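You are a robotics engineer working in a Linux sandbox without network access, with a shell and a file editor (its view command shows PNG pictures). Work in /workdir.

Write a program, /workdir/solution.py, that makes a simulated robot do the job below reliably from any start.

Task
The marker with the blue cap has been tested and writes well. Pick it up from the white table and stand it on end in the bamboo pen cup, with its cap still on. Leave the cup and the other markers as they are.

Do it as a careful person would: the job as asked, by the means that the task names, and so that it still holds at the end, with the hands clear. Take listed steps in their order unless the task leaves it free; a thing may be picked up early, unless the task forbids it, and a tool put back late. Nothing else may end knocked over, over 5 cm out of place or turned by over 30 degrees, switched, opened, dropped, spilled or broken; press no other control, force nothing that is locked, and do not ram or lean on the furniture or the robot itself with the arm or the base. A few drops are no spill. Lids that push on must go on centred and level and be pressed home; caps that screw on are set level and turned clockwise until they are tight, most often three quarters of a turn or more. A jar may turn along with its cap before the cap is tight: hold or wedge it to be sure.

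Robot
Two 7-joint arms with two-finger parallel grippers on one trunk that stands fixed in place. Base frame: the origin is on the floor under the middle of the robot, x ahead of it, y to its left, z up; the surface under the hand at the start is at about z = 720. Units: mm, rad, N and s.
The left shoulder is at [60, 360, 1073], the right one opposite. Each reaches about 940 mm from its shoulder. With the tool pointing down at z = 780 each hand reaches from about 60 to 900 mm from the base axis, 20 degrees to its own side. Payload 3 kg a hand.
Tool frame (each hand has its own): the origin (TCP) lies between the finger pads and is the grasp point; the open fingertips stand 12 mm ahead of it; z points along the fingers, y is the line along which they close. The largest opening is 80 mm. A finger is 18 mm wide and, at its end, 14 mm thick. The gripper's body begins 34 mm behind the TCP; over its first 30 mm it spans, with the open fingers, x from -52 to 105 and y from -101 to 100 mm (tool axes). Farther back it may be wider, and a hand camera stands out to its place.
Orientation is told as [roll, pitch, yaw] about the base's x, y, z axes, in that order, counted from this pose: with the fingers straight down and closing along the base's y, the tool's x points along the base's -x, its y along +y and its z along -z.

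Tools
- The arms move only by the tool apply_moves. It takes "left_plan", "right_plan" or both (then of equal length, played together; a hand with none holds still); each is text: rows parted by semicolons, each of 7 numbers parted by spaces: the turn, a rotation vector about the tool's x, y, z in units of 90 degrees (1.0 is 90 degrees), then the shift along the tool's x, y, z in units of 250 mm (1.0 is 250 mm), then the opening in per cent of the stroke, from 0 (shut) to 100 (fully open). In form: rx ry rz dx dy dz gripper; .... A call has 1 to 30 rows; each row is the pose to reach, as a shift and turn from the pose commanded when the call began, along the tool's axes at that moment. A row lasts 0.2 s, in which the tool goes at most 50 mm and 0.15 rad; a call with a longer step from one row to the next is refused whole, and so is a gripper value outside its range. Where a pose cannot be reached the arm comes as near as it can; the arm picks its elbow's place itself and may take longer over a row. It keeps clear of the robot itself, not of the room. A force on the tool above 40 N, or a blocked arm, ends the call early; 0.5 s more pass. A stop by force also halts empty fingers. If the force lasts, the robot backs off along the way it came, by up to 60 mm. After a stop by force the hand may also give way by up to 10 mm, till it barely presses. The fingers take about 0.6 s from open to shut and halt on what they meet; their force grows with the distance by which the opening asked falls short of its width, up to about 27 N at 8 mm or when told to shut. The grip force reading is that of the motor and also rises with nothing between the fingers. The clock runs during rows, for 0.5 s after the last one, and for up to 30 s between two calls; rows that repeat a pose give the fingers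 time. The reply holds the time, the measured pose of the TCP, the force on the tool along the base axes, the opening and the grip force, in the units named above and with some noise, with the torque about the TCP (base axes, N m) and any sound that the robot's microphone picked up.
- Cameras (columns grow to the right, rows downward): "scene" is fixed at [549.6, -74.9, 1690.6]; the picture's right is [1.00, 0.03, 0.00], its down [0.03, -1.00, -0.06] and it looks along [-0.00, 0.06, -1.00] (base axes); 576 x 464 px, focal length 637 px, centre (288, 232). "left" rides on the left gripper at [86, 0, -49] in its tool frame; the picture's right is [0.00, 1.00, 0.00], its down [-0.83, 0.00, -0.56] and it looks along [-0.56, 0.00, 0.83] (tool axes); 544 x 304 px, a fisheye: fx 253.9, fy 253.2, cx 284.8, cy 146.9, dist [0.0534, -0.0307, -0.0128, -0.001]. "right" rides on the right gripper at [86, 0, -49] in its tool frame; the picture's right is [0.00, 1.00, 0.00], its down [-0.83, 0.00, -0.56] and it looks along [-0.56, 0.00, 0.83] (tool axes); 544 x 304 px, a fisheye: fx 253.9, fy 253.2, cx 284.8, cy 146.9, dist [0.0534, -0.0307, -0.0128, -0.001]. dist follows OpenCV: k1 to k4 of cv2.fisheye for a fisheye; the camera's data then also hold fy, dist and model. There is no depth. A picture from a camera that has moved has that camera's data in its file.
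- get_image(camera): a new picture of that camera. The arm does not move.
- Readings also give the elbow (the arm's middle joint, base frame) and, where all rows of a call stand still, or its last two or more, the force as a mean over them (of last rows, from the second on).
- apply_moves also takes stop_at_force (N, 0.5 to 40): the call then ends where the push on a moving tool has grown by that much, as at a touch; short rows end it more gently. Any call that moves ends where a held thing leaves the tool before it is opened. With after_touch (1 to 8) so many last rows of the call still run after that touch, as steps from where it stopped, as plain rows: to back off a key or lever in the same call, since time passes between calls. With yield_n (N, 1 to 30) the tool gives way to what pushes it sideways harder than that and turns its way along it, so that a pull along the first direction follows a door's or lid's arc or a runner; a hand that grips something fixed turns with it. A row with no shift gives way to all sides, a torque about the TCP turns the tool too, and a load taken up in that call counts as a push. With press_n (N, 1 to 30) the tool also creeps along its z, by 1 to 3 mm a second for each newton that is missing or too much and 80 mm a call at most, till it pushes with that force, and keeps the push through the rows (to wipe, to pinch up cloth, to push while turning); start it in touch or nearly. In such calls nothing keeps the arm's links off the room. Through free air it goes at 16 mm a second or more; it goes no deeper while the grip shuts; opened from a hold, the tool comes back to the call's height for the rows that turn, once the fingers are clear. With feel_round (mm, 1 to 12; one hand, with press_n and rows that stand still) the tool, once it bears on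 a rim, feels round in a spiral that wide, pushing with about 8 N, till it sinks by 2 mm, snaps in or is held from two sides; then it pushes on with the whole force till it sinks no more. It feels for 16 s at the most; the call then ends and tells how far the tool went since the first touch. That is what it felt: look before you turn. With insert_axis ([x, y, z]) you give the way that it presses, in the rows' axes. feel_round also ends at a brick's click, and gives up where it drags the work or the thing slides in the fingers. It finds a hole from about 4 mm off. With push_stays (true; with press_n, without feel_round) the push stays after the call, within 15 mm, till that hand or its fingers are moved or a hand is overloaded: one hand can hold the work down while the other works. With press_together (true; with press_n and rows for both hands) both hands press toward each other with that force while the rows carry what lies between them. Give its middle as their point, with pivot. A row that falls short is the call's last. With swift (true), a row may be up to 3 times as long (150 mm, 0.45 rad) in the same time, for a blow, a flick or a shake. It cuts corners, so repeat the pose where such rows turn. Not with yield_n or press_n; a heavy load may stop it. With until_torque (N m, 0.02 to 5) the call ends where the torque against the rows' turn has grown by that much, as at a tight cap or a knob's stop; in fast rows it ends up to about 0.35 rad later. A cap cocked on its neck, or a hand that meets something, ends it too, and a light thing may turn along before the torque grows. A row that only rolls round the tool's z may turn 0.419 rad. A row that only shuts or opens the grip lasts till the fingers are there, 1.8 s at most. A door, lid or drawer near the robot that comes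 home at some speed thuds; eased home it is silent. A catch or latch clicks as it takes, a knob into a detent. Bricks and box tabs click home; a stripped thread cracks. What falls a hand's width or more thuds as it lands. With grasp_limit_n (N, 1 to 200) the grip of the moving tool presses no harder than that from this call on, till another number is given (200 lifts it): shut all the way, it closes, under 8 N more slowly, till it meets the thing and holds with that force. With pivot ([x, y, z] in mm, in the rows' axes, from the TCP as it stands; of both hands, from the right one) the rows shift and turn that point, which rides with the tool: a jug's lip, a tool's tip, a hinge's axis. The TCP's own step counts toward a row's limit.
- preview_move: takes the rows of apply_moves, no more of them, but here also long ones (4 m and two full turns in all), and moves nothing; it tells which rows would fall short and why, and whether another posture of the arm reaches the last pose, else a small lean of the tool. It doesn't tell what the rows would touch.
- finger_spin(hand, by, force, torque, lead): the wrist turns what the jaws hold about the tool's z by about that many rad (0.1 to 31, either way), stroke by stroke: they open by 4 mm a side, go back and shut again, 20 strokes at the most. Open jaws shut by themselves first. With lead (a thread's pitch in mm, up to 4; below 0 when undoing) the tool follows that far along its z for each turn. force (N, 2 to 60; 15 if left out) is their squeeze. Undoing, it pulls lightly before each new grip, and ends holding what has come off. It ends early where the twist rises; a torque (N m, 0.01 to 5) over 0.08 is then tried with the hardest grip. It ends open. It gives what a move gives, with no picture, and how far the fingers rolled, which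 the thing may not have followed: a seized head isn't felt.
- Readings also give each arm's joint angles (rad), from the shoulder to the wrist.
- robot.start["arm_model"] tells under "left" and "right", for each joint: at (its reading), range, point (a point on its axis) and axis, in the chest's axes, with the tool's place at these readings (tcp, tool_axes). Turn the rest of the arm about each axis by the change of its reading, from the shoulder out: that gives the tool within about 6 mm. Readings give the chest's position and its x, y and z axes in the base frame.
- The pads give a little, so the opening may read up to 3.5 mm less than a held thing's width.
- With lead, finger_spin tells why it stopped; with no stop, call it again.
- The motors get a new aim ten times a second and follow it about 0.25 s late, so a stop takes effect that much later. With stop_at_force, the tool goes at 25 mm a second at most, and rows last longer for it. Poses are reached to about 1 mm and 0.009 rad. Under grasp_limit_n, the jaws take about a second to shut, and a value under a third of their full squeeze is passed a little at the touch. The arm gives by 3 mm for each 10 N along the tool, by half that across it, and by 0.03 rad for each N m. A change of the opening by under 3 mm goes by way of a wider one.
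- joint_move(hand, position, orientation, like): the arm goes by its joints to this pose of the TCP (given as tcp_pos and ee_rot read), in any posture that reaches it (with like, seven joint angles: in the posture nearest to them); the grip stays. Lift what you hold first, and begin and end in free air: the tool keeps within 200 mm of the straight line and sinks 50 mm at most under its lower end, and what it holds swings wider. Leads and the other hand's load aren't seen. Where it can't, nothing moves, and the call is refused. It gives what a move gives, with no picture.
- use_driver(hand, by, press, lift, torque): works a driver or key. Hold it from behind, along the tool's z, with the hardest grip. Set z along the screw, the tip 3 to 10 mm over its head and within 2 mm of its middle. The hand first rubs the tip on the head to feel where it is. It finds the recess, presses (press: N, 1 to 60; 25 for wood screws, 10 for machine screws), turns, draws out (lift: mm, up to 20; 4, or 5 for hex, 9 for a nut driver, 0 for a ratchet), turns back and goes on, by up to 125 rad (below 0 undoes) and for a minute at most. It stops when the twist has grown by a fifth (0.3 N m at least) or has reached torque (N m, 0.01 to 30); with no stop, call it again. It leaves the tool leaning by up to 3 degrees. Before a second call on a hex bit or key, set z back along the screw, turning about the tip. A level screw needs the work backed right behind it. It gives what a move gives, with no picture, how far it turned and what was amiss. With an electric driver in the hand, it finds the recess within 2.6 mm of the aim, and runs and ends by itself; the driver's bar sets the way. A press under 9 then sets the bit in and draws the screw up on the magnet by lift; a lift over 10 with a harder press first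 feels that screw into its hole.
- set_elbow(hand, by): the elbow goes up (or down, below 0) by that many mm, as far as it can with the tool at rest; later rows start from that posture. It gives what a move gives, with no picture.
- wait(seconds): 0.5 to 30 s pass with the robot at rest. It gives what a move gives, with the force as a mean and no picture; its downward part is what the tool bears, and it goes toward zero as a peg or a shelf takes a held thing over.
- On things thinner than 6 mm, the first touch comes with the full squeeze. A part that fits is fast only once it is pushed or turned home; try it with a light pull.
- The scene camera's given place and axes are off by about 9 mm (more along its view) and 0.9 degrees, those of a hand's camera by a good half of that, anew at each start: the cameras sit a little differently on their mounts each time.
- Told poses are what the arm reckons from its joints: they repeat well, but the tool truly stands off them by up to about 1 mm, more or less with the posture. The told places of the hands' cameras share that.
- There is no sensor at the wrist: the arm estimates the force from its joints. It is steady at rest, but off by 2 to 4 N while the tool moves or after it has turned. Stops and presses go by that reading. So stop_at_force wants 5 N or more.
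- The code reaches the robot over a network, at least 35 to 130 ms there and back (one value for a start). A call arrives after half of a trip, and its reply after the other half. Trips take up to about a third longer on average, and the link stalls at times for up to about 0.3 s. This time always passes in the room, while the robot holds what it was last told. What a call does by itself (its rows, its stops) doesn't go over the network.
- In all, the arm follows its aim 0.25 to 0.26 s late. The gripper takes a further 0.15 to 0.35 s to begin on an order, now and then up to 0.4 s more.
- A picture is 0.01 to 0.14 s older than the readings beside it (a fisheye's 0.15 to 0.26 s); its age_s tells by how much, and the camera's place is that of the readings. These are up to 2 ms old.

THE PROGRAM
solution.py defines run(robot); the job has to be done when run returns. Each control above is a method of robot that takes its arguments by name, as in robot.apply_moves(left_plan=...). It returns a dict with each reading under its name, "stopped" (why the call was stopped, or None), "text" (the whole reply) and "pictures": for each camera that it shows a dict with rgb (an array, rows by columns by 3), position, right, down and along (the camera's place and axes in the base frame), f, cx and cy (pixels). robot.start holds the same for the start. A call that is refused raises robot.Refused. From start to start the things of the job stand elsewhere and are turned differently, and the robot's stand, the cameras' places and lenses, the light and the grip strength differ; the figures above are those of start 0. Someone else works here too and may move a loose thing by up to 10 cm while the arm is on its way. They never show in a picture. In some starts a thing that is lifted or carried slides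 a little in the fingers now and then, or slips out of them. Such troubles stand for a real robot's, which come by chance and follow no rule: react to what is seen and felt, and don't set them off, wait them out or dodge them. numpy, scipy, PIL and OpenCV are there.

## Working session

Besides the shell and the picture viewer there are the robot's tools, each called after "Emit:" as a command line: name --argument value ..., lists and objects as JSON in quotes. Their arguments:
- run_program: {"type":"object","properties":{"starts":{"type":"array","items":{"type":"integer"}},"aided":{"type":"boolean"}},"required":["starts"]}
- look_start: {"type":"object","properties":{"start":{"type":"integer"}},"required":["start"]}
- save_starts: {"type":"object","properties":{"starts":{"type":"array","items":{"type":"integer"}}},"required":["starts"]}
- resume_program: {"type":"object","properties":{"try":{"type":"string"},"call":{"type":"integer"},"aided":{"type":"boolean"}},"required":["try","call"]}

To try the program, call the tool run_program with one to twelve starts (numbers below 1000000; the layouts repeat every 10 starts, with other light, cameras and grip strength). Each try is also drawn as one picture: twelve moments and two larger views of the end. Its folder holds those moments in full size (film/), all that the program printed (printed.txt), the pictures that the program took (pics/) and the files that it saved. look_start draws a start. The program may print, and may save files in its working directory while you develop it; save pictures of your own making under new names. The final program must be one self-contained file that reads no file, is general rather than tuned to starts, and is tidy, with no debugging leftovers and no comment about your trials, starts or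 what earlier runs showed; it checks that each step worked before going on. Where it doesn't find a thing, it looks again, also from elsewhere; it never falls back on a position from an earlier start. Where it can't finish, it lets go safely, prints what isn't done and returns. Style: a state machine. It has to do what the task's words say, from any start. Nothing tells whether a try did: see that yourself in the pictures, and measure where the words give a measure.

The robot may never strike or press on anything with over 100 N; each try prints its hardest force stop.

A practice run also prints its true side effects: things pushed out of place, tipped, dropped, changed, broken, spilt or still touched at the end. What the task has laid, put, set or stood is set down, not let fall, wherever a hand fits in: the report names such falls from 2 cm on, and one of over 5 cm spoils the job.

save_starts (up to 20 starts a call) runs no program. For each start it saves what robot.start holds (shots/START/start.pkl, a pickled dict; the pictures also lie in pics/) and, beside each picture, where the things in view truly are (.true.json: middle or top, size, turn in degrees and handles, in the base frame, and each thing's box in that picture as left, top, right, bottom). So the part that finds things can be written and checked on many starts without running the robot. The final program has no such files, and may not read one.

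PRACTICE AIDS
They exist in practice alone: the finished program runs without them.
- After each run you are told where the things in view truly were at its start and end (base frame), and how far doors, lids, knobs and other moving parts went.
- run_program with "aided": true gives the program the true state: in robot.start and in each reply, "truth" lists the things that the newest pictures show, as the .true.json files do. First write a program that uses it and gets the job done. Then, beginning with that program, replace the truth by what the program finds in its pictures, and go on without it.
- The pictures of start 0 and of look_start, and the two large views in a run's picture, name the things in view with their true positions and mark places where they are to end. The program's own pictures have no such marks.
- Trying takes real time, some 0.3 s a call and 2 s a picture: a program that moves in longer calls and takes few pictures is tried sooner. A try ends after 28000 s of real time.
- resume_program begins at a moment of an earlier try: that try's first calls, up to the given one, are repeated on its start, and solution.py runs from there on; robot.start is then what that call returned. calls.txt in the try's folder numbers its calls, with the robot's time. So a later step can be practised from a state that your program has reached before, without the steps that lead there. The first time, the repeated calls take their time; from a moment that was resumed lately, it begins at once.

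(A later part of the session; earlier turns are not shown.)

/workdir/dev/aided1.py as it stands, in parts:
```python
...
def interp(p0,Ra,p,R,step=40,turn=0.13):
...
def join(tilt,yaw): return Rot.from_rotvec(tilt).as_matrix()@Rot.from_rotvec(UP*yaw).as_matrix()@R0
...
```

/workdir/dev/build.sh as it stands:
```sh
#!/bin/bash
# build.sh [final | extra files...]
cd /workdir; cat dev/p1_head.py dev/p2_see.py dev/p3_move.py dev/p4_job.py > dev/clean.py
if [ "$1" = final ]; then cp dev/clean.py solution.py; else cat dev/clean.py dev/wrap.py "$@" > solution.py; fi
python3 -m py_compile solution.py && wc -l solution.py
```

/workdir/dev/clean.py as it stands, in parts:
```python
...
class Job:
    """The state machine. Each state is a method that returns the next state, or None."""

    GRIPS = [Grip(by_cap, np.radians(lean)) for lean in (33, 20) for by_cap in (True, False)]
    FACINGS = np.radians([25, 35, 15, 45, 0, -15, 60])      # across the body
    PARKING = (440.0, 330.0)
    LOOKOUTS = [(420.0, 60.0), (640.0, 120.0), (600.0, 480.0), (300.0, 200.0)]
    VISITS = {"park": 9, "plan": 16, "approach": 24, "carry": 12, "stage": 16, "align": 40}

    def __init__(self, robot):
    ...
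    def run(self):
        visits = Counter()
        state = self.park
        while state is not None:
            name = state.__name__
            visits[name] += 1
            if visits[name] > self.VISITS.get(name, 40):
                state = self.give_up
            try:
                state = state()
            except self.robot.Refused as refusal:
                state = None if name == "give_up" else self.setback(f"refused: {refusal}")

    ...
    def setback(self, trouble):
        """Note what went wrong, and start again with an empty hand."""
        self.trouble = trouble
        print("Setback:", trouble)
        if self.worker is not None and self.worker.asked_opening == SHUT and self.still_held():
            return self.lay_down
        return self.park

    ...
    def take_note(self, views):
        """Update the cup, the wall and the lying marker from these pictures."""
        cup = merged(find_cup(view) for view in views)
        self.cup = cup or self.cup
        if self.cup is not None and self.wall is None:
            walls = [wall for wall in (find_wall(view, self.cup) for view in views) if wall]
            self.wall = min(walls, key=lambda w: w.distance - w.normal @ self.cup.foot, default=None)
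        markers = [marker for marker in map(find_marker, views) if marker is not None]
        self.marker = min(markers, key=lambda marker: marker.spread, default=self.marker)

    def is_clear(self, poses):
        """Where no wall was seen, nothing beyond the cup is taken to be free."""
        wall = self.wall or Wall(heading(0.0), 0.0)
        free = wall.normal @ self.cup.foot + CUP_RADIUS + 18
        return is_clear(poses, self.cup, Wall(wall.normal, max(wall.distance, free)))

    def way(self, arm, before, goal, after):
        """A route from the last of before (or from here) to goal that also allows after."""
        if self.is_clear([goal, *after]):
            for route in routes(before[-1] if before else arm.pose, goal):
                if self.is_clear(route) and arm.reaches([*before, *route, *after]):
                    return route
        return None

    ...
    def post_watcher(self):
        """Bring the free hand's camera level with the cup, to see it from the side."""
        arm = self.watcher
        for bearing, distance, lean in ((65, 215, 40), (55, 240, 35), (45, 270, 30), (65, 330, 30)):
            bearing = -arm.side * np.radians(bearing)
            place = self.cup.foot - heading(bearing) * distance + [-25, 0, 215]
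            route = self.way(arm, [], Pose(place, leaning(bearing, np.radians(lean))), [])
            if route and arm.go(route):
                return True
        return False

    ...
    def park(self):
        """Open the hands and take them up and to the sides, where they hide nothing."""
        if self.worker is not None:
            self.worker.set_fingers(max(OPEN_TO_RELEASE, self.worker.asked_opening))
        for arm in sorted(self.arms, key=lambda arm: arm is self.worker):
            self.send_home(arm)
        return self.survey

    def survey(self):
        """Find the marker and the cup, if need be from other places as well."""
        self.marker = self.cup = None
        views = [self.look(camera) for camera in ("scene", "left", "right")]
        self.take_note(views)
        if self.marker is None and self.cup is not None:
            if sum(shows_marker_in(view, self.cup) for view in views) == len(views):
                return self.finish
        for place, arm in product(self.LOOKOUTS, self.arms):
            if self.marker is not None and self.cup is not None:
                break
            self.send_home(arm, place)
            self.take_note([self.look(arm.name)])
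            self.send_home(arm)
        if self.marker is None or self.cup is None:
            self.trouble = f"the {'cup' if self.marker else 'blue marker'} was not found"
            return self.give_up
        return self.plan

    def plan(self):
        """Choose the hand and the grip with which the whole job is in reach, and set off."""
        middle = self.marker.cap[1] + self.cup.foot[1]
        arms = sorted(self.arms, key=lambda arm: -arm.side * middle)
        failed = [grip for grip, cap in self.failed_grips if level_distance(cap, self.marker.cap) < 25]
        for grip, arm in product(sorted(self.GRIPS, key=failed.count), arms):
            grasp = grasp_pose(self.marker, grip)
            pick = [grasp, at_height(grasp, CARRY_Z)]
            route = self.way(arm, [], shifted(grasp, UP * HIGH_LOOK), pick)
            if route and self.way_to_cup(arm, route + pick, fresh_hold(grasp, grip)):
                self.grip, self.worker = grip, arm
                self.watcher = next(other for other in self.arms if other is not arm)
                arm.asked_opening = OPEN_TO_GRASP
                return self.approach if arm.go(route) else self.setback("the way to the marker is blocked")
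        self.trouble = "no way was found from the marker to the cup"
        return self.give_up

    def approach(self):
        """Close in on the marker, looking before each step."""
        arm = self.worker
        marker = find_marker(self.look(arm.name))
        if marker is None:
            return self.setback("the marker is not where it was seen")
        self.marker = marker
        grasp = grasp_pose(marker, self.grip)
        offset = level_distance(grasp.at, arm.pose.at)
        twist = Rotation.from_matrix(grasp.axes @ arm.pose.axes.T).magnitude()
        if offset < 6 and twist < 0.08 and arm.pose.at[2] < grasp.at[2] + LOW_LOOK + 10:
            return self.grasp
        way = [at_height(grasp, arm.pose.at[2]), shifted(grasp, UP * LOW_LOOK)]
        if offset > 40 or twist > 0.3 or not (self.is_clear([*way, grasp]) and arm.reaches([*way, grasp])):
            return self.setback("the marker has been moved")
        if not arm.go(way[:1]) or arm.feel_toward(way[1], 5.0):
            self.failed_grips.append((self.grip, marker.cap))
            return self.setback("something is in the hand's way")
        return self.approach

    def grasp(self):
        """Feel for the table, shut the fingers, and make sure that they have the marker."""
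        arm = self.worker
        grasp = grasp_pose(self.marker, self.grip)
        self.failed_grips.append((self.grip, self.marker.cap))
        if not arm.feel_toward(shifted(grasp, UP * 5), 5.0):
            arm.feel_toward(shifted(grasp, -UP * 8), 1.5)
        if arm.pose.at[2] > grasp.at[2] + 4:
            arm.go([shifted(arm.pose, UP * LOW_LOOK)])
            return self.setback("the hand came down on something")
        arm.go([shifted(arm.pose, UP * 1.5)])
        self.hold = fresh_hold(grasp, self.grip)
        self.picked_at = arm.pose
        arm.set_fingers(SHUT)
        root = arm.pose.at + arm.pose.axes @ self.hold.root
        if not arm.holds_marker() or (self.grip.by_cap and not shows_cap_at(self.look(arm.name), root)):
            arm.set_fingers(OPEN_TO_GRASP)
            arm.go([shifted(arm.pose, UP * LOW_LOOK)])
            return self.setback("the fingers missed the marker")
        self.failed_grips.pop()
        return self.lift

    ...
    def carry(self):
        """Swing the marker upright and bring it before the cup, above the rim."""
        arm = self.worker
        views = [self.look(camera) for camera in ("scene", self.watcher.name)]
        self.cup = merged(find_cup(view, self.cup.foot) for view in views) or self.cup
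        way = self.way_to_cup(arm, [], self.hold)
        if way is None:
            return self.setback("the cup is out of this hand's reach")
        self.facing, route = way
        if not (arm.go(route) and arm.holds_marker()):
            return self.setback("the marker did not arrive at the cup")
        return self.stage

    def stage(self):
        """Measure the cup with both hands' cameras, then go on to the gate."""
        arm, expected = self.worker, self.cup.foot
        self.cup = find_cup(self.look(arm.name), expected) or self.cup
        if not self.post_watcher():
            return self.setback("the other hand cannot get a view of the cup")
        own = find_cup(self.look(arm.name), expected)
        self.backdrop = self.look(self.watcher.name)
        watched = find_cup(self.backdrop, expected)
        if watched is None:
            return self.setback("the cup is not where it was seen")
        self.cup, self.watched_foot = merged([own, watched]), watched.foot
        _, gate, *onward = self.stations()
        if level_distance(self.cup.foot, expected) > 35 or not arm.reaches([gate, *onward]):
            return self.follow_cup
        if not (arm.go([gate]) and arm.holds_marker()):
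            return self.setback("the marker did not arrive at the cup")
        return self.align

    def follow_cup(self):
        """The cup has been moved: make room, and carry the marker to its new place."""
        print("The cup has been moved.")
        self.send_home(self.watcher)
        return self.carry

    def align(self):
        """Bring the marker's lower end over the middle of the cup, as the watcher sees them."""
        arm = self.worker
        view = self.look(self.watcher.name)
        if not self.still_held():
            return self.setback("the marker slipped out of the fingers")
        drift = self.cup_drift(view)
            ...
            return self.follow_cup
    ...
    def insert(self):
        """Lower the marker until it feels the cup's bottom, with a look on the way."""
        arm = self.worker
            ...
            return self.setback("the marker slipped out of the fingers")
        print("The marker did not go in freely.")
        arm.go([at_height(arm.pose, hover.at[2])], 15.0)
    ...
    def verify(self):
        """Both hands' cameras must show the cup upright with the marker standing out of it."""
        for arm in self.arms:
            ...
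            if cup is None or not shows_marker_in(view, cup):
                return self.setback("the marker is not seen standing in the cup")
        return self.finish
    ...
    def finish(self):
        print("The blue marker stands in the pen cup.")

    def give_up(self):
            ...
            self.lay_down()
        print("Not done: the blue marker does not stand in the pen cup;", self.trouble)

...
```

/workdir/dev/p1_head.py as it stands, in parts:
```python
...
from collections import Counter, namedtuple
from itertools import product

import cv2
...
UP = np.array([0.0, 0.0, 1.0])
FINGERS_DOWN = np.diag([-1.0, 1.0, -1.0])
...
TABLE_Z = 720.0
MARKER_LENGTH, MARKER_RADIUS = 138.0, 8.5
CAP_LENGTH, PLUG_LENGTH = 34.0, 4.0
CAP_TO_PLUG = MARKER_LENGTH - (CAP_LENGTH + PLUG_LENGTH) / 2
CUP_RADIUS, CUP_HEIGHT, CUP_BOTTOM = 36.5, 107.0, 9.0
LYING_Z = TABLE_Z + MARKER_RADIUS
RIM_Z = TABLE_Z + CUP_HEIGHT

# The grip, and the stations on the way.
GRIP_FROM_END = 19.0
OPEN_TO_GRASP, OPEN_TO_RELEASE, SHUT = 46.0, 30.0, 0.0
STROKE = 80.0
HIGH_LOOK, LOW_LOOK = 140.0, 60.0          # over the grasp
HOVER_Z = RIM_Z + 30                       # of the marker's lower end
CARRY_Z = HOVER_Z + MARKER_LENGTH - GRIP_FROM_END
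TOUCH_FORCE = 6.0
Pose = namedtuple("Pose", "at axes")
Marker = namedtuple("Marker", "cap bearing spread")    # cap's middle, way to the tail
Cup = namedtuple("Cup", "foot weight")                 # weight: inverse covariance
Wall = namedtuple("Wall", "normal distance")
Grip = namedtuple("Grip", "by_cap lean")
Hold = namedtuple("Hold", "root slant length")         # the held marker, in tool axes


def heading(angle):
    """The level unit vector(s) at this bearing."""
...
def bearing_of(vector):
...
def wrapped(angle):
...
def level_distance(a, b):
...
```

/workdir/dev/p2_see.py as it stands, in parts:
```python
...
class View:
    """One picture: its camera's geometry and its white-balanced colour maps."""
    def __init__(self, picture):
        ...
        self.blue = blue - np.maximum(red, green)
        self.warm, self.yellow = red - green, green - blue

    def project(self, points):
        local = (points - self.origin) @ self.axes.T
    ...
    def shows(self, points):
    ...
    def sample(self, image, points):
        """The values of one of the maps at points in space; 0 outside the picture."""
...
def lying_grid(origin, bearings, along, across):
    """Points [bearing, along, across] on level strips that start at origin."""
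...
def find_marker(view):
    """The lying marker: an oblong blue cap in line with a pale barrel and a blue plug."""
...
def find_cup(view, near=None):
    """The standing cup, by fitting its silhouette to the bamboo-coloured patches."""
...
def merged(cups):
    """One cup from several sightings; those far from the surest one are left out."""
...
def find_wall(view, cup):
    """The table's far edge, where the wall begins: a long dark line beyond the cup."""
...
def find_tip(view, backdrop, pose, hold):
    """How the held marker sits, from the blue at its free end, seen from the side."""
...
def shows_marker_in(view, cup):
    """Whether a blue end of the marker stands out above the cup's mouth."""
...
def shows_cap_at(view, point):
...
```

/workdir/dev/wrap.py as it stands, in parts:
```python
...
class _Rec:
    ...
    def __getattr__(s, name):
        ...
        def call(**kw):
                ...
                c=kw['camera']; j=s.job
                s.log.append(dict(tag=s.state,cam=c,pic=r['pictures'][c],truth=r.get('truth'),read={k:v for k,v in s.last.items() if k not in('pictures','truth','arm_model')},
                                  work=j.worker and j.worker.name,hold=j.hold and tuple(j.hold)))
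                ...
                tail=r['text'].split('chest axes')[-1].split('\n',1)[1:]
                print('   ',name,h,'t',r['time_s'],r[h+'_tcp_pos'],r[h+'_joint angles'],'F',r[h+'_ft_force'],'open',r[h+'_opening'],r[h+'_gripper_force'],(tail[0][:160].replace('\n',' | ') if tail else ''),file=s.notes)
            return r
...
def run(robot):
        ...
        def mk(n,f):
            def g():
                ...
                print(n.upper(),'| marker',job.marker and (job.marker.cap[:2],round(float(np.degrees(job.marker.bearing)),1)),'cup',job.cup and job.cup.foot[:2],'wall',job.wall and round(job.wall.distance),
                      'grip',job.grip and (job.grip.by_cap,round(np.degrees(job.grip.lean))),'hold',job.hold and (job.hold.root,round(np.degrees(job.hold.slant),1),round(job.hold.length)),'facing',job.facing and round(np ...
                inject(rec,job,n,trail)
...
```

View /tmp/s.png

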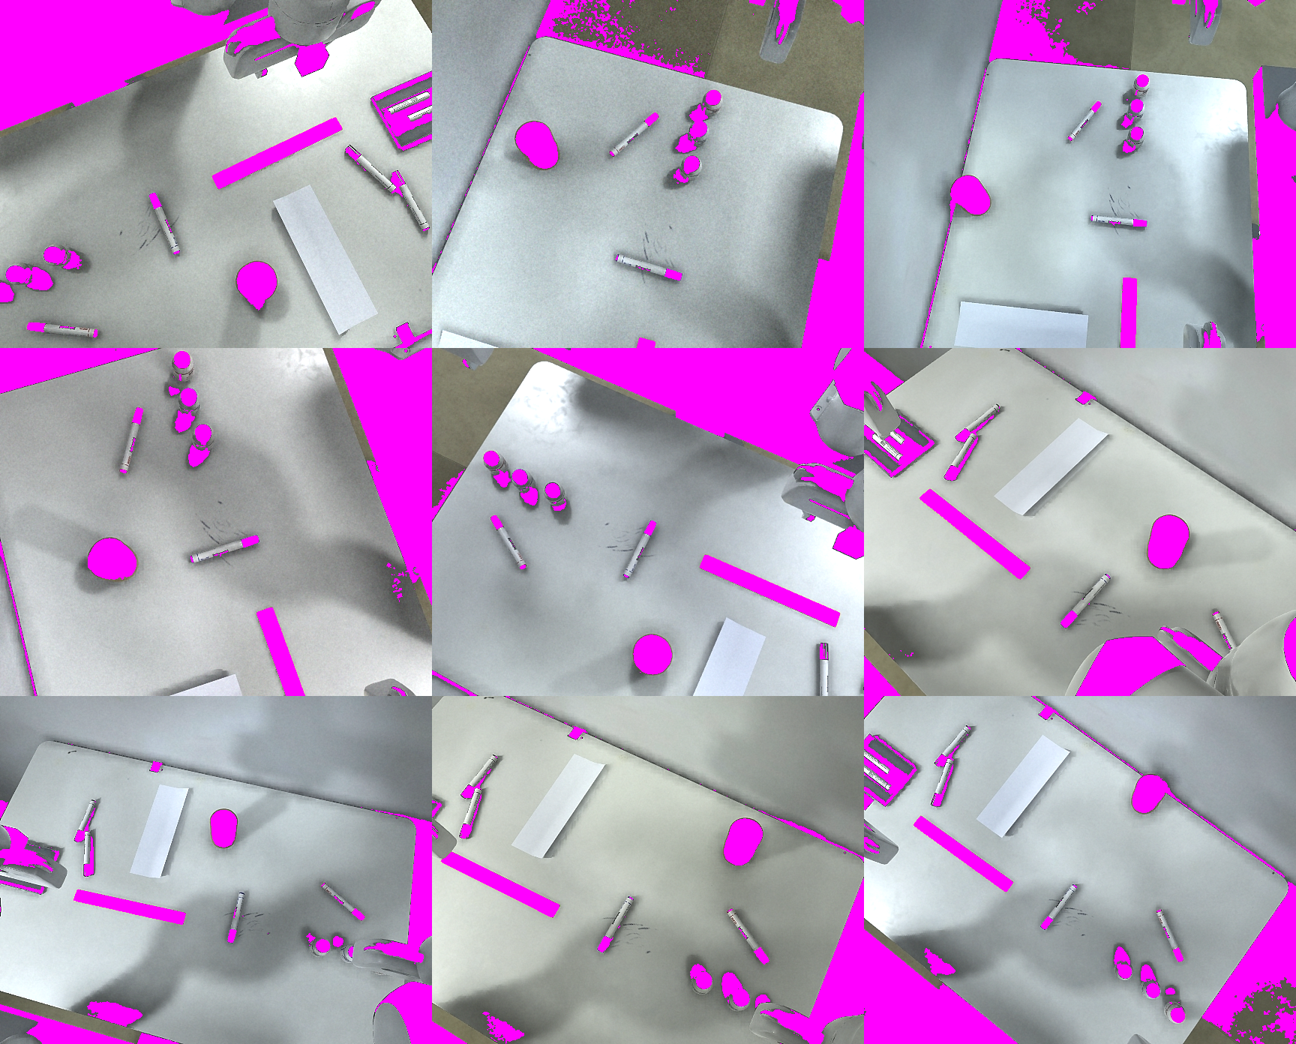

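```bash
cd /workdir && cp -r dev /tmp/dev_v1 && python3 - <<'E'
import re
def sub(path,a,b):
    s=open(path).read(); assert s.count(a)==1,(path,a,s.count(a)); open(path,'w').write(s.replace(a,b))
h='dev/p1_head.py'
sub(h,'''# The grip, and the stations on the way.
GRIP_FROM_END = 19.0
''','''# The robot, the grip, and the stations on the way.
LEFT_SHOULDER = np.array([60.0, 360.0, 1073.0])
EASY_REACH, FULL_REACH = 850.0, 895.0      # level, from a shoulder to the cup
GRIP_FROM_END = 19.0
''')
sub(h,'''Grip = namedtuple("Grip", "by_cap lean")
''','''Grip = namedtuple("Grip", "by_cap from_end lean")
''')
sub(h,'''Hold = namedtuple("Hold", "root slant length")         # the held marker, in tool axes
''','''Hold = namedtuple("Hold", "root slant length")         # the held marker, in tool axes
Stations = namedtuple("Stations", "stage gate hover mouth bottom")
''')
sub(h,'from itertools import product\n','from itertools import product\n')
p='dev/p2_see.py'
sub(p,'''        self.warm, self.yellow = red - green, green - blue
''','''        self.warm, self.yellow = red - green, green - blue
        self.clutter = np.float32((self.light < -0.75) | (np.hypot(self.warm, self.yellow) > 0.25))
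''')
open(p,'a').write('''def free_spots(view):
    """Ways in which the marker could lie on bare table, handy for both arms."""
    for y, x in product((0.0, 70.0, -70.0), (490.0, 430.0, 550.0)):
        cap = np.array([x, y, LYING_Z])
        strip = lying_grid(cap, 0.0, np.arange(-60.0, 170, 6), np.arange(-60.0, 61, 6))
        if view.shows(strip).all() and view.sample(view.clutter, strip).mean() < 0.01:
            yield from (Marker(cap, 0.0, 0.0), Marker(cap + [CAP_TO_PLUG, 0, 0], np.pi, 0.0))


''')
E
cat > dev/p3_move.py <<'E'
# ---------------------------------------------------------------- poses and ways

def turn(vector):
    return Rotation.from_rotvec(vector).as_matrix()


def leaning(bearing, lean, camera_on_top=False):
    """Tool axes with the fingers raised by lean from straight down toward a bearing."""
    axes = Rotation.from_euler("ZY", [bearing, -lean]).as_matrix() @ FINGERS_DOWN
    return axes @ turn(UP * np.pi) if camera_on_top else axes


def shifted(pose, offset):
    return Pose(pose.at + offset, pose.axes)


def at_height(pose, z):
    return shifted(pose, UP * (z - pose.at[2]))


def gap_between(pose, other):
    """(distance, angle) from one pose to another."""
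    return (np.linalg.norm(other.at - pose.at),
            Rotation.from_matrix(other.axes @ pose.axes.T).magnitude())


def steps_between(start, goal, step, angle=0.13):
    rotation = Rotation.from_matrix(goal.axes @ start.axes.T).as_rotvec()
    shift = goal.at - start.at
    count = int(np.ceil(max(np.linalg.norm(shift) / step, np.linalg.norm(rotation) / angle, 1)))
    return [Pose(start.at + shift * k / count, turn(rotation * k / count) @ start.axes)
            for k in range(1, count + 1)]


def routes(start, goal):
    """Ways from pose to pose: the wrist may roll round either way, and tilt early or late."""
    def tilt_and_yaw(axes):
        hinge = np.cross(-UP, axes[:, 2])
        tilt = hinge / (np.linalg.norm(hinge) + 1e-12) * np.arccos(np.clip(-axes[2, 2], -1, 1))
        return tilt, bearing_of((turn(-tilt) @ axes @ FINGERS_DOWN)[:, 0])

    (tilt, yaw), (last_tilt, last_yaw) = tilt_and_yaw(start.axes), tilt_and_yaw(goal.axes)
    short = wrapped(last_yaw - yaw)
    rolls = [short] if abs(short) < 0.8 else [short, short - np.sign(short) * 2 * np.pi]
    shares = np.linspace(0, 1, 9)[1:]
    for delay, roll in product((1, 3, 0.5), rolls):
        yield [Pose(start.at + (goal.at - start.at) * share,
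                    turn(tilt + (last_tilt - tilt) * share ** delay)
                    @ turn(UP * (yaw + roll * share)) @ FINGERS_DOWN) for share in shares]


def grasp_pose(marker, grip):
    """Fingers across the lying marker, leaning along it, just over the table."""
    end, bearing = marker.cap - heading(marker.bearing) * CAP_LENGTH / 2, marker.bearing
    if not grip.by_cap:
        end, bearing = end + heading(bearing) * MARKER_LENGTH, bearing + np.pi
    fingertip_drop = 12 * np.cos(grip.lean) + 9 * np.sin(grip.lean)
    pose = Pose(end + heading(bearing) * grip.from_end, leaning(bearing, grip.lean, True))
    return at_height(pose, TABLE_Z + fingertip_drop + 1.5)


def fresh_hold(grasp, grip):
    return Hold(grasp.axes.T @ UP * (LYING_Z - grasp.at[2]), np.pi / 2 - grip.lean,
                MARKER_LENGTH - grip.from_end)


def tip_in_tool(hold):
    return hold.root + hold.length * np.array([np.sin(hold.slant), 0, np.cos(hold.slant)])


def stations(arm, cup, hold, veer):
    """The poses by which the marker goes into the cup.

    The fingers point along the line from the shoulder, but for veer. Near the
    shoulder the wrist cannot bend back as far, so the marker goes in aslant; at
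    full reach it is stood on the near side of the cup's bottom.
    """
    reach = level_distance(cup.foot, arm.shoulder)
    facing = bearing_of(cup.foot - arm.shoulder) + veer
    easy_lean = np.radians(np.interp(reach, [600, 900], [39, 65]))
    tilt = np.clip(hold.slant - easy_lean, 0, np.radians(12))
    doubt = np.linalg.eigvalsh(cup.weight)[0] ** -0.5
    inset = max(np.tan(tilt) * (CUP_HEIGHT - CUP_BOTTOM) / 2, min(reach - FULL_REACH, 10 + 2 * doubt))

    lean = hold.slant - tilt
    axes = leaning(facing, lean)
    hover = Pose(cup.foot + UP * (HOVER_Z - TABLE_Z) - axes @ tip_in_tool(hold), axes)
    back, aside = -heading(facing), heading(facing + arm.side * np.pi / 2)
    return Stations(
        stage=Pose(hover.at + 130 * back + 65 * aside, leaning(facing, lean - 0.2)),
        gate=Pose(hover.at + 75 * back + 25 * aside, leaning(facing, lean - 0.11)),
        hover=hover,
        mouth=shifted(hover, UP * (RIM_Z - 30 - HOVER_Z)),
        bottom=shifted(hover, UP * (TABLE_Z + CUP_BOTTOM - HOVER_Z) + inset * back))


def box_points(xs, ys, zs):
    ticks = [np.linspace(low, high, 2 + int((high - low) / 22)) for low, high in (xs, ys, zs)]
    return np.stack(np.meshgrid(*ticks), -1).reshape(-1, 3)


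HAND_SHAPE = np.vstack([
    box_points((-9, 9), (-37, 37), (-34, 12)),          # fingers
    box_points((-30, 30), (-101, 101), (-100, -34)),    # body
    box_points((-52, 105), (-20, 20), (-90, -34)),      # camera and its counterpart
    box_points((-55, 55), (-55, 55), (-250, -100))])    # wrist


def is_clear(poses, cup, wall, hold):
    """Whether the hand keeps off the cup and the wall, and what it holds off the wall."""
    points = np.vstack([pose.at + HAND_SHAPE @ pose.axes.T for pose in poses])
    at_cup = (level_distance(points, cup.foot) < CUP_RADIUS + 10) & (points[:, 2] < RIM_Z + 3)
    if hold is not None:
        points = np.vstack([points, [pose.at + pose.axes @ tip_in_tool(hold) for pose in poses]])
    return not at_cup.any() and (points @ wall.normal).max() < wall.distance - 12


def is_crowded(view, marker, grip):
    """Whether the picture shows other things where the hand would come low."""
    grasp = grasp_pose(marker, grip)
    points = grasp.at + HAND_SHAPE * [1.1, 1.1, 1] @ grasp.axes.T
    points = points[points[:, 2] < TABLE_Z + 70]
    points = points[np.abs((points - marker.cap) @ heading(marker.bearing + np.pi / 2)) > 35]
    points[:, 2] = TABLE_Z + 50
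    return bool(view.sample(view.clutter, points).sum() > 1.5)


class Arm:
    """One arm; side is 1 for the left and -1 for the right."""

    def __init__(self, robot, readings, name, side):
        self.robot, self.readings, self.name, self.side = robot, readings, name, side
        self.shoulder = LEFT_SHOULDER * [1, side, 1]
        self.home_joints = list(self.read("joint angles"))
        self.asked_opening = STROKE

    def read(self, quantity):
        return self.readings[f"{self.name}_{quantity}"]

    @property
    def pose(self):
        axes = Rotation.from_euler("xyz", self.read("ee_rot")).as_matrix() @ FINGERS_DOWN
        return Pose(np.array(self.read("tcp_pos"), float), axes)

    def plan_for(self, poses):
        start, rows = self.pose, []
        for pose in poses:
            rotation = Rotation.from_matrix(start.axes.T @ pose.axes).as_rotvec() / (np.pi / 2)
            shift = start.axes.T @ (pose.at - start.at) / 250
            numbers = [*rotation, *shift, 100 * self.asked_opening / STROKE]
            rows.append(" ".join(f"{number:.5f}" for number in numbers))
        return {f"{self.name}_plan": ";".join(rows)}

    def reaches(self, poses):
        try:
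            return "every row is in reach" in self.robot.preview_move(**self.plan_for(poses))["text"]
        except self.robot.Refused:
            return False

    def go(self, poses, step=40.0, **options):
        """Move through the poses; False if the arm was stopped or fell short."""
        rows = [self.pose]
        for pose in poses:
            rows += steps_between(rows[-1], pose, step)
        for first in range(1, len(rows), 30):
            part = rows[first:first + 30]
            self.readings.update(self.robot.apply_moves(**self.plan_for(part), **options))
            if self.readings["stopped"]:
                return False
        distance, angle = gap_between(self.pose, rows[-1])
        return distance < 8 and angle < 0.1

    def swing_to(self, pose, like):
        """Go to a pose by the joints, in the posture nearest to like."""
        angles = Rotation.from_matrix(pose.axes @ FINGERS_DOWN).as_euler("xyz")
        try:
            self.readings.update(self.robot.joint_move(
                hand=self.name, position=pose.at.tolist(), orientation=angles.tolist(), like=like))
        except self.robot.Refused:
            return False
        return gap_between(self.pose, pose)[0] < 10

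    def feel_toward(self, goal, step):
        """Creep to the goal; True if a touch ends it. A touch must repeat to count."""
        for _ in range(4):
            before = self.pose
            self.go([goal], step, stop_at_force=TOUCH_FORCE)
            if not self.readings["stopped"]:
                return False
            if gap_between(self.pose, before)[0] < 3 or gap_between(self.pose, goal)[0] < 14:
                break
        return True

    def set_fingers(self, opening):
        self.asked_opening = opening
        self.go([self.pose] * 2)

    def is_holding(self):
        return self.asked_opening == SHUT and self.read("opening") > 5


E
cat > dev/p4_job.py <<'E'
# ---------------------------------------------------------------- the job

class Job:
    """The state machine. Each state is a method that returns the next state, or None."""

    # Grips that can stand the marker in the cup, and those that can only shift it on the table.
    END_GRIPS = [Grip(by_cap, GRIP_FROM_END, np.radians(33)) for by_cap in (True, False)]
    MIDDLE_GRIPS = [Grip(by_cap, MARKER_LENGTH / 2, np.radians(lean))
                    for lean in (0, 25) for by_cap in (True, False)]
    VEERS = np.radians([0, 12, -12, 25, -25])
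    PARKING = (440.0, 330.0)
    LOOKOUTS = [(420.0, 60.0), (680.0, 120.0), (640.0, 480.0), (300.0, 200.0)]
    MOST_VISITS, MOST_SETBACKS = 8, 12

    def __init__(self, robot):
        self.robot = robot
        self.readings = dict(robot.start)
        self.arms = [Arm(robot, self.readings, "left", 1), Arm(robot, self.readings, "right", -1)]
        self.worker = self.watcher = None
        self.overview = self.marker = self.cup = self.wall = None
        self.grip = self.hold = self.veer = self.spot = None
        self.resting_pose = self.lifted_posture = None
        self.backdrop = self.watched_foot = None
        self.visits = Counter()             # of each state, since the last setback
        self.failures = Counter()           # of each (grip, arm)
        self.troubles = []

    def run(self):
        state = self.park
        while state is not None:
            self.visits[state] += 1
            if self.visits[state] > self.MOST_VISITS:
                state = self.setback(f"no progress in step '{state.__name__}'")
            try:
                state = state()
            except self.robot.Refused as refusal:
                state = self.report if state == self.give_up else self.setback(f"refused: {refusal}")

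    # -- helpers

    def look(self, camera):
        return View(self.robot.get_image(camera=camera)["pictures"][camera])

    def setback(self, trouble, weight=1):
        """Note what went wrong, and start again with an empty hand."""
        print("Setback:", trouble)
        self.troubles.append(trouble)
        self.failures[self.grip, self.worker] += weight
        self.visits.clear()
        if len(self.troubles) > self.MOST_SETBACKS:
            return self.give_up
        return self.lay_down if self.still_held() else self.park

    def still_held(self):
        self.readings.update(self.robot.wait(seconds=0.5))
        return self.worker is not None and self.worker.is_holding()

    def carry_along(self, poses, step=40.0):
        """Move the held marker; None if all went well, or else the state to go on with."""
        arrived = self.worker.go(poses, step)
        if not self.worker.is_holding() or not (arrived or self.still_held()):
            return self.setback("the marker slipped out of the fingers", weight=0)
        return None if arrived else self.setback("the hand with the marker did not arrive")

    def take_note(self, views):
        """Update the cup, the wall and the lying marker from these pictures."""
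        self.cup = merged([self.cup, *(find_cup(view) for view in views)])
        if self.cup is not None and self.wall is None:
            walls = [wall for wall in (find_wall(view, self.cup) for view in views) if wall]
            self.wall = min(walls, key=lambda w: w.distance - w.normal @ self.cup.foot, default=None)
        markers = [marker for marker in map(find_marker, views) if marker is not None]
        self.marker = min(markers, key=lambda marker: marker.spread, default=self.marker)

    def is_clear(self, poses, hold=None):
        """Where no wall was seen, nothing beyond the cup is taken to be free."""
        wall = self.wall or Wall(heading(0.0), 0.0)
        free = wall.normal @ self.cup.foot + CUP_RADIUS + 18
        return is_clear(poses, self.cup, Wall(wall.normal, max(wall.distance, free)), hold)

    def way(self, arm, before, goal, after, hold=None):
        """A route from the last of before (or from here) to goal that also allows after."""
        if self.is_clear([goal, *after]):
            for route in routes(before[-1] if before else arm.pose, goal):
                if self.is_clear(route, hold) and arm.reaches([*before, *route, *after]):
                    return route
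        return None

    def way_to_marker(self, arm, marker, grip):
        """The poses from here to over the marker, then the grasp and the lift; or None."""
        grasp = grasp_pose(marker, grip)
        pick = [grasp, at_height(grasp, CARRY_Z)]
        route = self.way(arm, [], shifted(grasp, UP * HIGH_LOOK), pick)
        return route and route + pick

    def way_to_cup(self, arm, before, hold):
        """(veer, route) for taking the held marker all the way into the cup; or None."""
        for veer in arm.side * self.VEERS:
            stage, *onward = stations(arm, self.cup, hold, veer)
            route = self.way(arm, before, stage, onward, hold)
            if route:
                return veer, route
        return None

    def way_to_rest(self, arm, before, pose, hold):
        return self.way(arm, before, at_height(pose, CARRY_Z), [pose], hold)

    def whole_way(self, arm, marker, grip):
        """The way to the marker, if the cup can be reached from there with this grip."""
        way = self.way_to_marker(arm, marker, grip)
        hold = fresh_hold(grasp_pose(marker, grip), grip)
        return way if way and self.way_to_cup(arm, way, hold) else None

    def shifting_way(self, arm, grip, spot):
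        """The way to the marker, if it can be laid on the spot with this grip."""
        way = self.way_to_marker(arm, self.marker, grip)
        hold = fresh_hold(grasp_pose(self.marker, grip), grip)
        return way if way and self.way_to_rest(arm, way, grasp_pose(spot, grip), hold) else None

    def handy_spots(self, arms):
        """A free spot for each end grip, from which one of the arms could do the job."""
        spots = list(free_spots(self.overview))
        handy = []
        for grip, candidates in zip(self.END_GRIPS, (spots[0::2], spots[1::2])):
            handy += islice((spot for spot in candidates[:4]
                             if any(self.whole_way(arm, spot, grip) for arm in arms)), 1)
        return handy

    def stations(self):
        return stations(self.worker, self.cup, self.hold, self.veer)

    def choose_veer(self):
        """Keep the hand's direction, or else take the nearest one that reaches into the cup."""
        for self.veer in sorted(self.VEERS, key=lambda veer: abs(veer - self.veer)):
            _, _, hover, mouth, bottom = self.stations()
            if (self.is_clear([hover, mouth, shifted(bottom, UP * 20)])
                    and self.worker.reaches([hover, mouth, bottom])):
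                return True
        return False

    def send_home(self, arm, place=PARKING):
        """Raise the hand, then take it fingers down to a place high over the table."""
        goal = Pose(np.array([place[0], arm.side * place[1], TABLE_Z + 360]), FINGERS_DOWN)
        pose = arm.pose
        if pose.at[2] < CARRY_Z + 40:
            up = shifted(pose, UP * 45 - 20 * pose.axes[:, 2])
            back = shifted(up, -50 * pose.axes[:, 2])
            ways = [[up, at_height(over, max(z, over.at[2]))]
                    for z in (CARRY_Z + 50, CARRY_Z - 50) for over in (back, up)]
            arm.go(next(filter(arm.reaches, ways), [up]))
        arm.asked_opening = STROKE
        turned = np.abs(np.subtract(arm.read("joint angles"), arm.home_joints))[[2, 4, 6]].max() > 0.6
        if not (turned and arm.swing_to(goal, arm.home_joints)):
            arm.go(next(filter(arm.reaches, routes(arm.pose, goal)), [arm.pose]))

    def post_watcher(self):
        """Bring the free hand's camera level with the cup, to see it from the side."""
        arm = self.watcher
        for bearing, distance, lean in ((65, 215, 40), (55, 240, 35), (45, 270, 30), (65, 330, 30)):
            bearing = -arm.side * np.radians(bearing)
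            place = self.cup.foot - heading(bearing) * distance + [-25, 0, 215]
            route = self.way(arm, [], Pose(place, leaning(bearing, np.radians(lean))), [])
            if route and arm.go(route):
                return True
        return False

    def cup_has_stayed(self, view):
        cup = find_cup(view, self.watched_foot)
        return cup is not None and level_distance(cup.foot, self.watched_foot) < 8

    # -- states

    def park(self):
        """Open the hands and take them up and to the sides, where they hide nothing."""
        if self.worker is not None and self.worker.asked_opening == SHUT:
            self.worker.set_fingers(OPEN_TO_RELEASE)
        for arm in sorted(self.arms, key=lambda arm: arm is self.worker):
            self.send_home(arm)
        return self.survey

    def survey(self):
        """Find the marker and the cup, if need be from other places as well."""
        self.marker = self.cup = None
        views = [self.look(camera) for camera in ("scene", "left", "right")]
        self.overview = views[0]
        self.take_note(views)
        lookouts = list(product(self.LOOKOUTS, self.arms))
        while self.marker is None or self.cup is None:
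            if self.cup is not None and sum(shows_marker_in(view, self.cup) for view in views) > len(views) / 2:
                return self.finish
            if not lookouts:
                self.troubles.append(f"the {'cup' if self.marker else 'blue marker'} was not found")
                return self.give_up
            place, arm = lookouts.pop(0)
            self.send_home(arm, place)
            self.take_note([self.look(arm.name)])
            self.send_home(arm)
        return self.plan

    def plan(self):
        """Choose the hand and the grip, and set off.

        Where the marker lies awkwardly, it is first shifted to a handier spot.
        """
        def drawback(option):
            _, grip, arm = option
            return self.failures[grip, arm] // 2, is_crowded(self.overview, self.marker, grip)

        arms = sorted(self.arms, key=lambda arm: abs(level_distance(arm.shoulder, self.cup.foot) - EASY_REACH))
        options = [*product([False], self.END_GRIPS, arms),
                   *product([True], self.MIDDLE_GRIPS + self.END_GRIPS, arms)]
        handy_spots = cache(lambda: self.handy_spots(arms))
        for shift, grip, arm in sorted(options, key=drawback):
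            for spot in handy_spots() if shift else [None]:
                way = self.shifting_way(arm, grip, spot) if shift else self.whole_way(arm, self.marker, grip)
                if way:
                    self.grip, self.spot, self.worker = grip, spot, arm
                    self.watcher = next(other for other in self.arms if other is not arm)
                    arm.asked_opening = OPEN_TO_GRASP
                    return self.approach if arm.go(way[:-2]) else self.setback("the way to the marker is blocked", 2)
        self.troubles.append("no way was found from the marker to the cup")
        return self.give_up

    def approach(self):
        """Close in on the marker, looking before each step."""
        arm = self.worker
        self.marker = find_marker(self.look(arm.name))
        if self.marker is None:
            return self.setback("the marker is not where it was seen")
        grasp = grasp_pose(self.marker, self.grip)
        over, low = at_height(grasp, arm.pose.at[2]), shifted(grasp, UP * LOW_LOOK)
        offset, twist = gap_between(arm.pose, over)
        if offset < 6 and twist < 0.08 and over.at[2] < low.at[2] + 10:
            return self.grasp
        if offset > 45 or twist > 0.3:
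            return self.setback("the marker has been moved", 0)
        if not (self.is_clear([over, low, grasp]) and arm.reaches([over, low, grasp])):
            return self.setback("the marker cannot be reached with this grip", 2)
        if not arm.go([over]) or arm.feel_toward(low, 5.0):
            return self.setback("something is in the hand's way", 2)
        return self.approach

    def grasp(self):
        """Feel for the table, shut the fingers, and make sure that they have the marker."""
        arm = self.worker
        grasp = grasp_pose(self.marker, self.grip)
        if not arm.feel_toward(shifted(grasp, UP * 5), 5.0):
            arm.feel_toward(shifted(grasp, -UP * 8), 1.5)
        if arm.pose.at[2] > grasp.at[2] + 4:
            return self.setback("the hand came down on something", 2)
        arm.go([shifted(arm.pose, UP * 1.5)])
        self.hold = fresh_hold(grasp, self.grip)
        self.resting_pose = arm.pose if self.spot is None else grasp_pose(self.spot, self.grip)
        arm.set_fingers(SHUT)
        gripped = abs(arm.read("opening") - 2 * MARKER_RADIUS) < 5
        if gripped and self.grip == self.END_GRIPS[0]:
            gripped = shows_cap_at(self.look(arm.name), arm.pose.at + arm.pose.axes @ self.hold.root)
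        if not gripped:
            arm.set_fingers(OPEN_TO_GRASP)
            return self.setback("the fingers missed the marker")
        return self.lift

    def lift(self):
        mishap = self.carry_along([at_height(self.worker.pose, CARRY_Z)], 25.0)
        self.lifted_posture = list(self.worker.read("joint angles"))
        return mishap or (self.carry if self.spot is None else self.lay_down)

    def carry(self):
        """Swing the marker upright and bring it before the cup, above the rim."""
        views = [self.look(camera) for camera in ("scene", self.watcher.name)]
        self.cup = merged(find_cup(view, self.cup.foot) for view in views) or self.cup
        way = self.way_to_cup(self.worker, [], self.hold)
        if way is None:
            return self.setback("the cup is out of this hand's reach", 2)
        self.veer, route = way
        return self.carry_along(route) or self.stage

    def stage(self):
        """Measure the cup with both hands' cameras, then go on to the gate."""
        arm, expected = self.worker, self.cup.foot
        self.cup = find_cup(self.look(arm.name), expected) or self.cup
        if level_distance(self.cup.foot, expected) > 45:
            return self.follow_cup
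        if not self.post_watcher():
            return self.setback("the other hand cannot get a view of the cup", 2)
        own = find_cup(self.look(arm.name), expected)
        self.backdrop = self.look(self.watcher.name)
        watched = find_cup(self.backdrop, expected)
        if watched is None:
            return self.setback("the cup is not where it was seen")
        self.cup, self.watched_foot = merged([own, watched]), watched.foot
        if level_distance(self.cup.foot, expected) > 45:
            return self.follow_cup
        return self.carry_along([self.stations().gate]) or self.align

    def follow_cup(self):
        """The cup has been moved: make room, and carry the marker to its new place."""
        print("The cup has been moved.")
        self.send_home(self.watcher)
        return self.carry

    def align(self):
        """Bring the marker's lower end over the middle of the cup, as the watcher sees them."""
        arm = self.worker
        view = self.look(self.watcher.name)
        if not self.still_held():
            return self.setback("the marker slipped out of the fingers", 0)
        if not self.cup_has_stayed(view):
            return self.follow_cup
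        seen = find_tip(view, self.backdrop, arm.pose, self.hold) or self.hold
        if abs(seen.slant - self.hold.slant) > 0.1:
            self.hold = seen
        else:
            self.hold = self.hold._replace(root=self.hold.root + tip_in_tool(seen) - tip_in_tool(self.hold))
        if not self.choose_veer():
            return self.setback("the marker cannot be stood in the cup as it is held")
        hover = self.stations().hover
        distance, angle = gap_between(arm.pose, hover)
        if distance < 5 and angle < 0.05:
            return self.insert
        return self.carry_along([hover], 20.0) or self.align

    def insert(self):
        """Lower the marker until it feels the cup's bottom, with a look on the way."""
        arm = self.worker
        _, _, hover, mouth, bottom = self.stations()
        snagged = arm.feel_toward(mouth, 5.0)
        if not snagged and self.cup_has_stayed(self.look(self.watcher.name)) and self.still_held():
            if not arm.feel_toward(shifted(bottom, UP * 20), 5.0):
                arm.feel_toward(at_height(bottom, RIM_Z + 4), 2.0)
            if arm.pose.at[2] < bottom.at[2] + 35:
                return self.release
        if not self.still_held():
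            return self.setback("the marker slipped out of the fingers", 0)
        print("The marker did not go in freely.")
        return self.carry_along([at_height(arm.pose, hover.at[2])], 15.0) or self.align

    def release(self):
        """Open the fingers, and leave by the way that the hand came."""
        arm = self.worker
        stage, gate, _, mouth, _ = self.stations()
        arm.set_fingers(OPEN_TO_RELEASE)
        arm.go([at_height(arm.pose, mouth.at[2])], 8.0)
        arm.go([gate, stage], 25.0)
        return self.verify

    def verify(self):
        """Both hands' cameras must show the cup upright with the marker standing out of it."""
        for arm in self.arms:
            view = self.look(arm.name)
            cup = find_cup(view, self.cup.foot)
            if cup is None or not shows_marker_in(view, cup):
                return self.setback("the marker is not seen standing in the cup")
        return self.finish

    def lay_down(self):
        """Lay the marker on the handier spot, or back where it was, to take it afresh."""
        arm = self.worker
        self.send_home(self.watcher)
        route = self.way_to_rest(arm, [], self.resting_pose, self.hold)
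        if not (route and arm.go(route)) and arm.is_holding():
            arm.swing_to(at_height(self.resting_pose, CARRY_Z), self.lifted_posture)
        if self.still_held():
            down = at_height(arm.pose, self.resting_pose.at[2])
            arm.feel_toward(down, 5.0)
        arm.set_fingers(OPEN_TO_GRASP)
        return self.park

    def finish(self):
        print("The blue marker stands in the pen cup.")

    def give_up(self):
        """Let go safely and clear the table."""
        if self.still_held():
            self.lay_down()
        self.park()
        return self.report

    def report(self):
        print("Not done: the blue marker does not stand in the pen cup;", self.troubles[-1])


def run(robot):
    Job(robot).run()
E
sed -i 's/^from itertools import product$/from functools import cache\nfrom itertools import islice, product/' dev/p1_head.py
sed -i "s/'facing',job.facing and round(np.degrees(job.facing))/'veer',job.veer and round(np.degrees(job.veer)),'spot',job.spot and (job.spot.cap[:2],round(job.spot.bearing))/; s/(job.grip.by_cap,round(np.degrees(job.grip.lean)))/(job.grip.by_cap,job.grip.from_end,round(np.degrees(job.grip.lean)))/" dev/wrap.py
python3 --version
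cat > dev/cover.py <<'E'

# ---- coverage test by previews only
def run(robot):
    import time
    rec=_Rec(robot); job=Job(rec); rec.job=job; np.set_printoptions(precision=0,suppress=True,linewidth=250)
    import builtins
    globals()['print']=lambda *a,file=None,**k: builtins.print(*a,file=rec.notes)
    job.park(); job.survey(); out=open('cover.txt','w',buffering=1)
    rng=np.random.default_rng(int(job.cup.foot[0]*1000)); wall=job.wall; mk0=job.marker
    job.wall=Wall(heading(0.),958.); job.overview.clutter*=0
    CUPS=[(735,-34),(716,171),(717,-104),(752,41),(822,-117),(893,-9),(817,-26),(706,142),(747,-97),(810,56)]
    MKS=[(479,0),(479,50),(479,-50),(479,-50),(479,50),(479,0),(529,50),(479,50),(529,-50),(529,0)]
    count=[0]; pv=robot.preview_move
    for a in job.arms:
        a.go=lambda *x,**k: True
        def wrapr(f):
            def g(p): count[0]+=1; return f(p)
            return g
        a.reaches=wrapr(a.reaches)
    for i in range(N_CASES):
        k=rng.integers(10); cup=np.array([*CUPS[k],720.]); cap=np.array([*MKS[k],LYING_Z]); b=0.; kind=KINDS[i%len(KINDS)]
        d=heading(rng.uniform(0,7))*rng.uniform(60,100)
        if kind=='cup': cup+=d; cup[0]=min(cup[0],918)
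        if kind=='marker': cap+=d; b=rng.uniform(-.5,.5)
        if kind=='drop':
            mid=cap+(cup-cap)*rng.uniform(0,.9)+rng.normal(0,60,3); mid[2]=LYING_Z; mid[0]=min(mid[0],880); b=rng.uniform(-np.pi,np.pi); cap=mid-heading(b)*52
        if min(level_distance(cap+heading(b)*t,cup) for t in range(-17,122,10))<48: continue
        job.cup=Cup(cup,np.eye(2)/16); job.marker=Marker(cap,b,3.); count[0]=0; job.worker=None
        r=job.plan().__name__
        builtins.print(kind,'cup',cup[:2],'cap',cap[:2],round(np.degrees(b)),'->','FAIL' if r!='approach' else (job.worker.name,job.grip.by_cap,job.grip.from_end,round(np.degrees(job.grip.lean)),job.spot and (job.spot.cap[:2],round(job.spot.bearing))),count[0],file=out)
N_CASES=36; KINDS=['cup','marker','drop']
E
dev/build.sh dev/cover.py
```

```text
Python 3.13.15
984 solution.py
```

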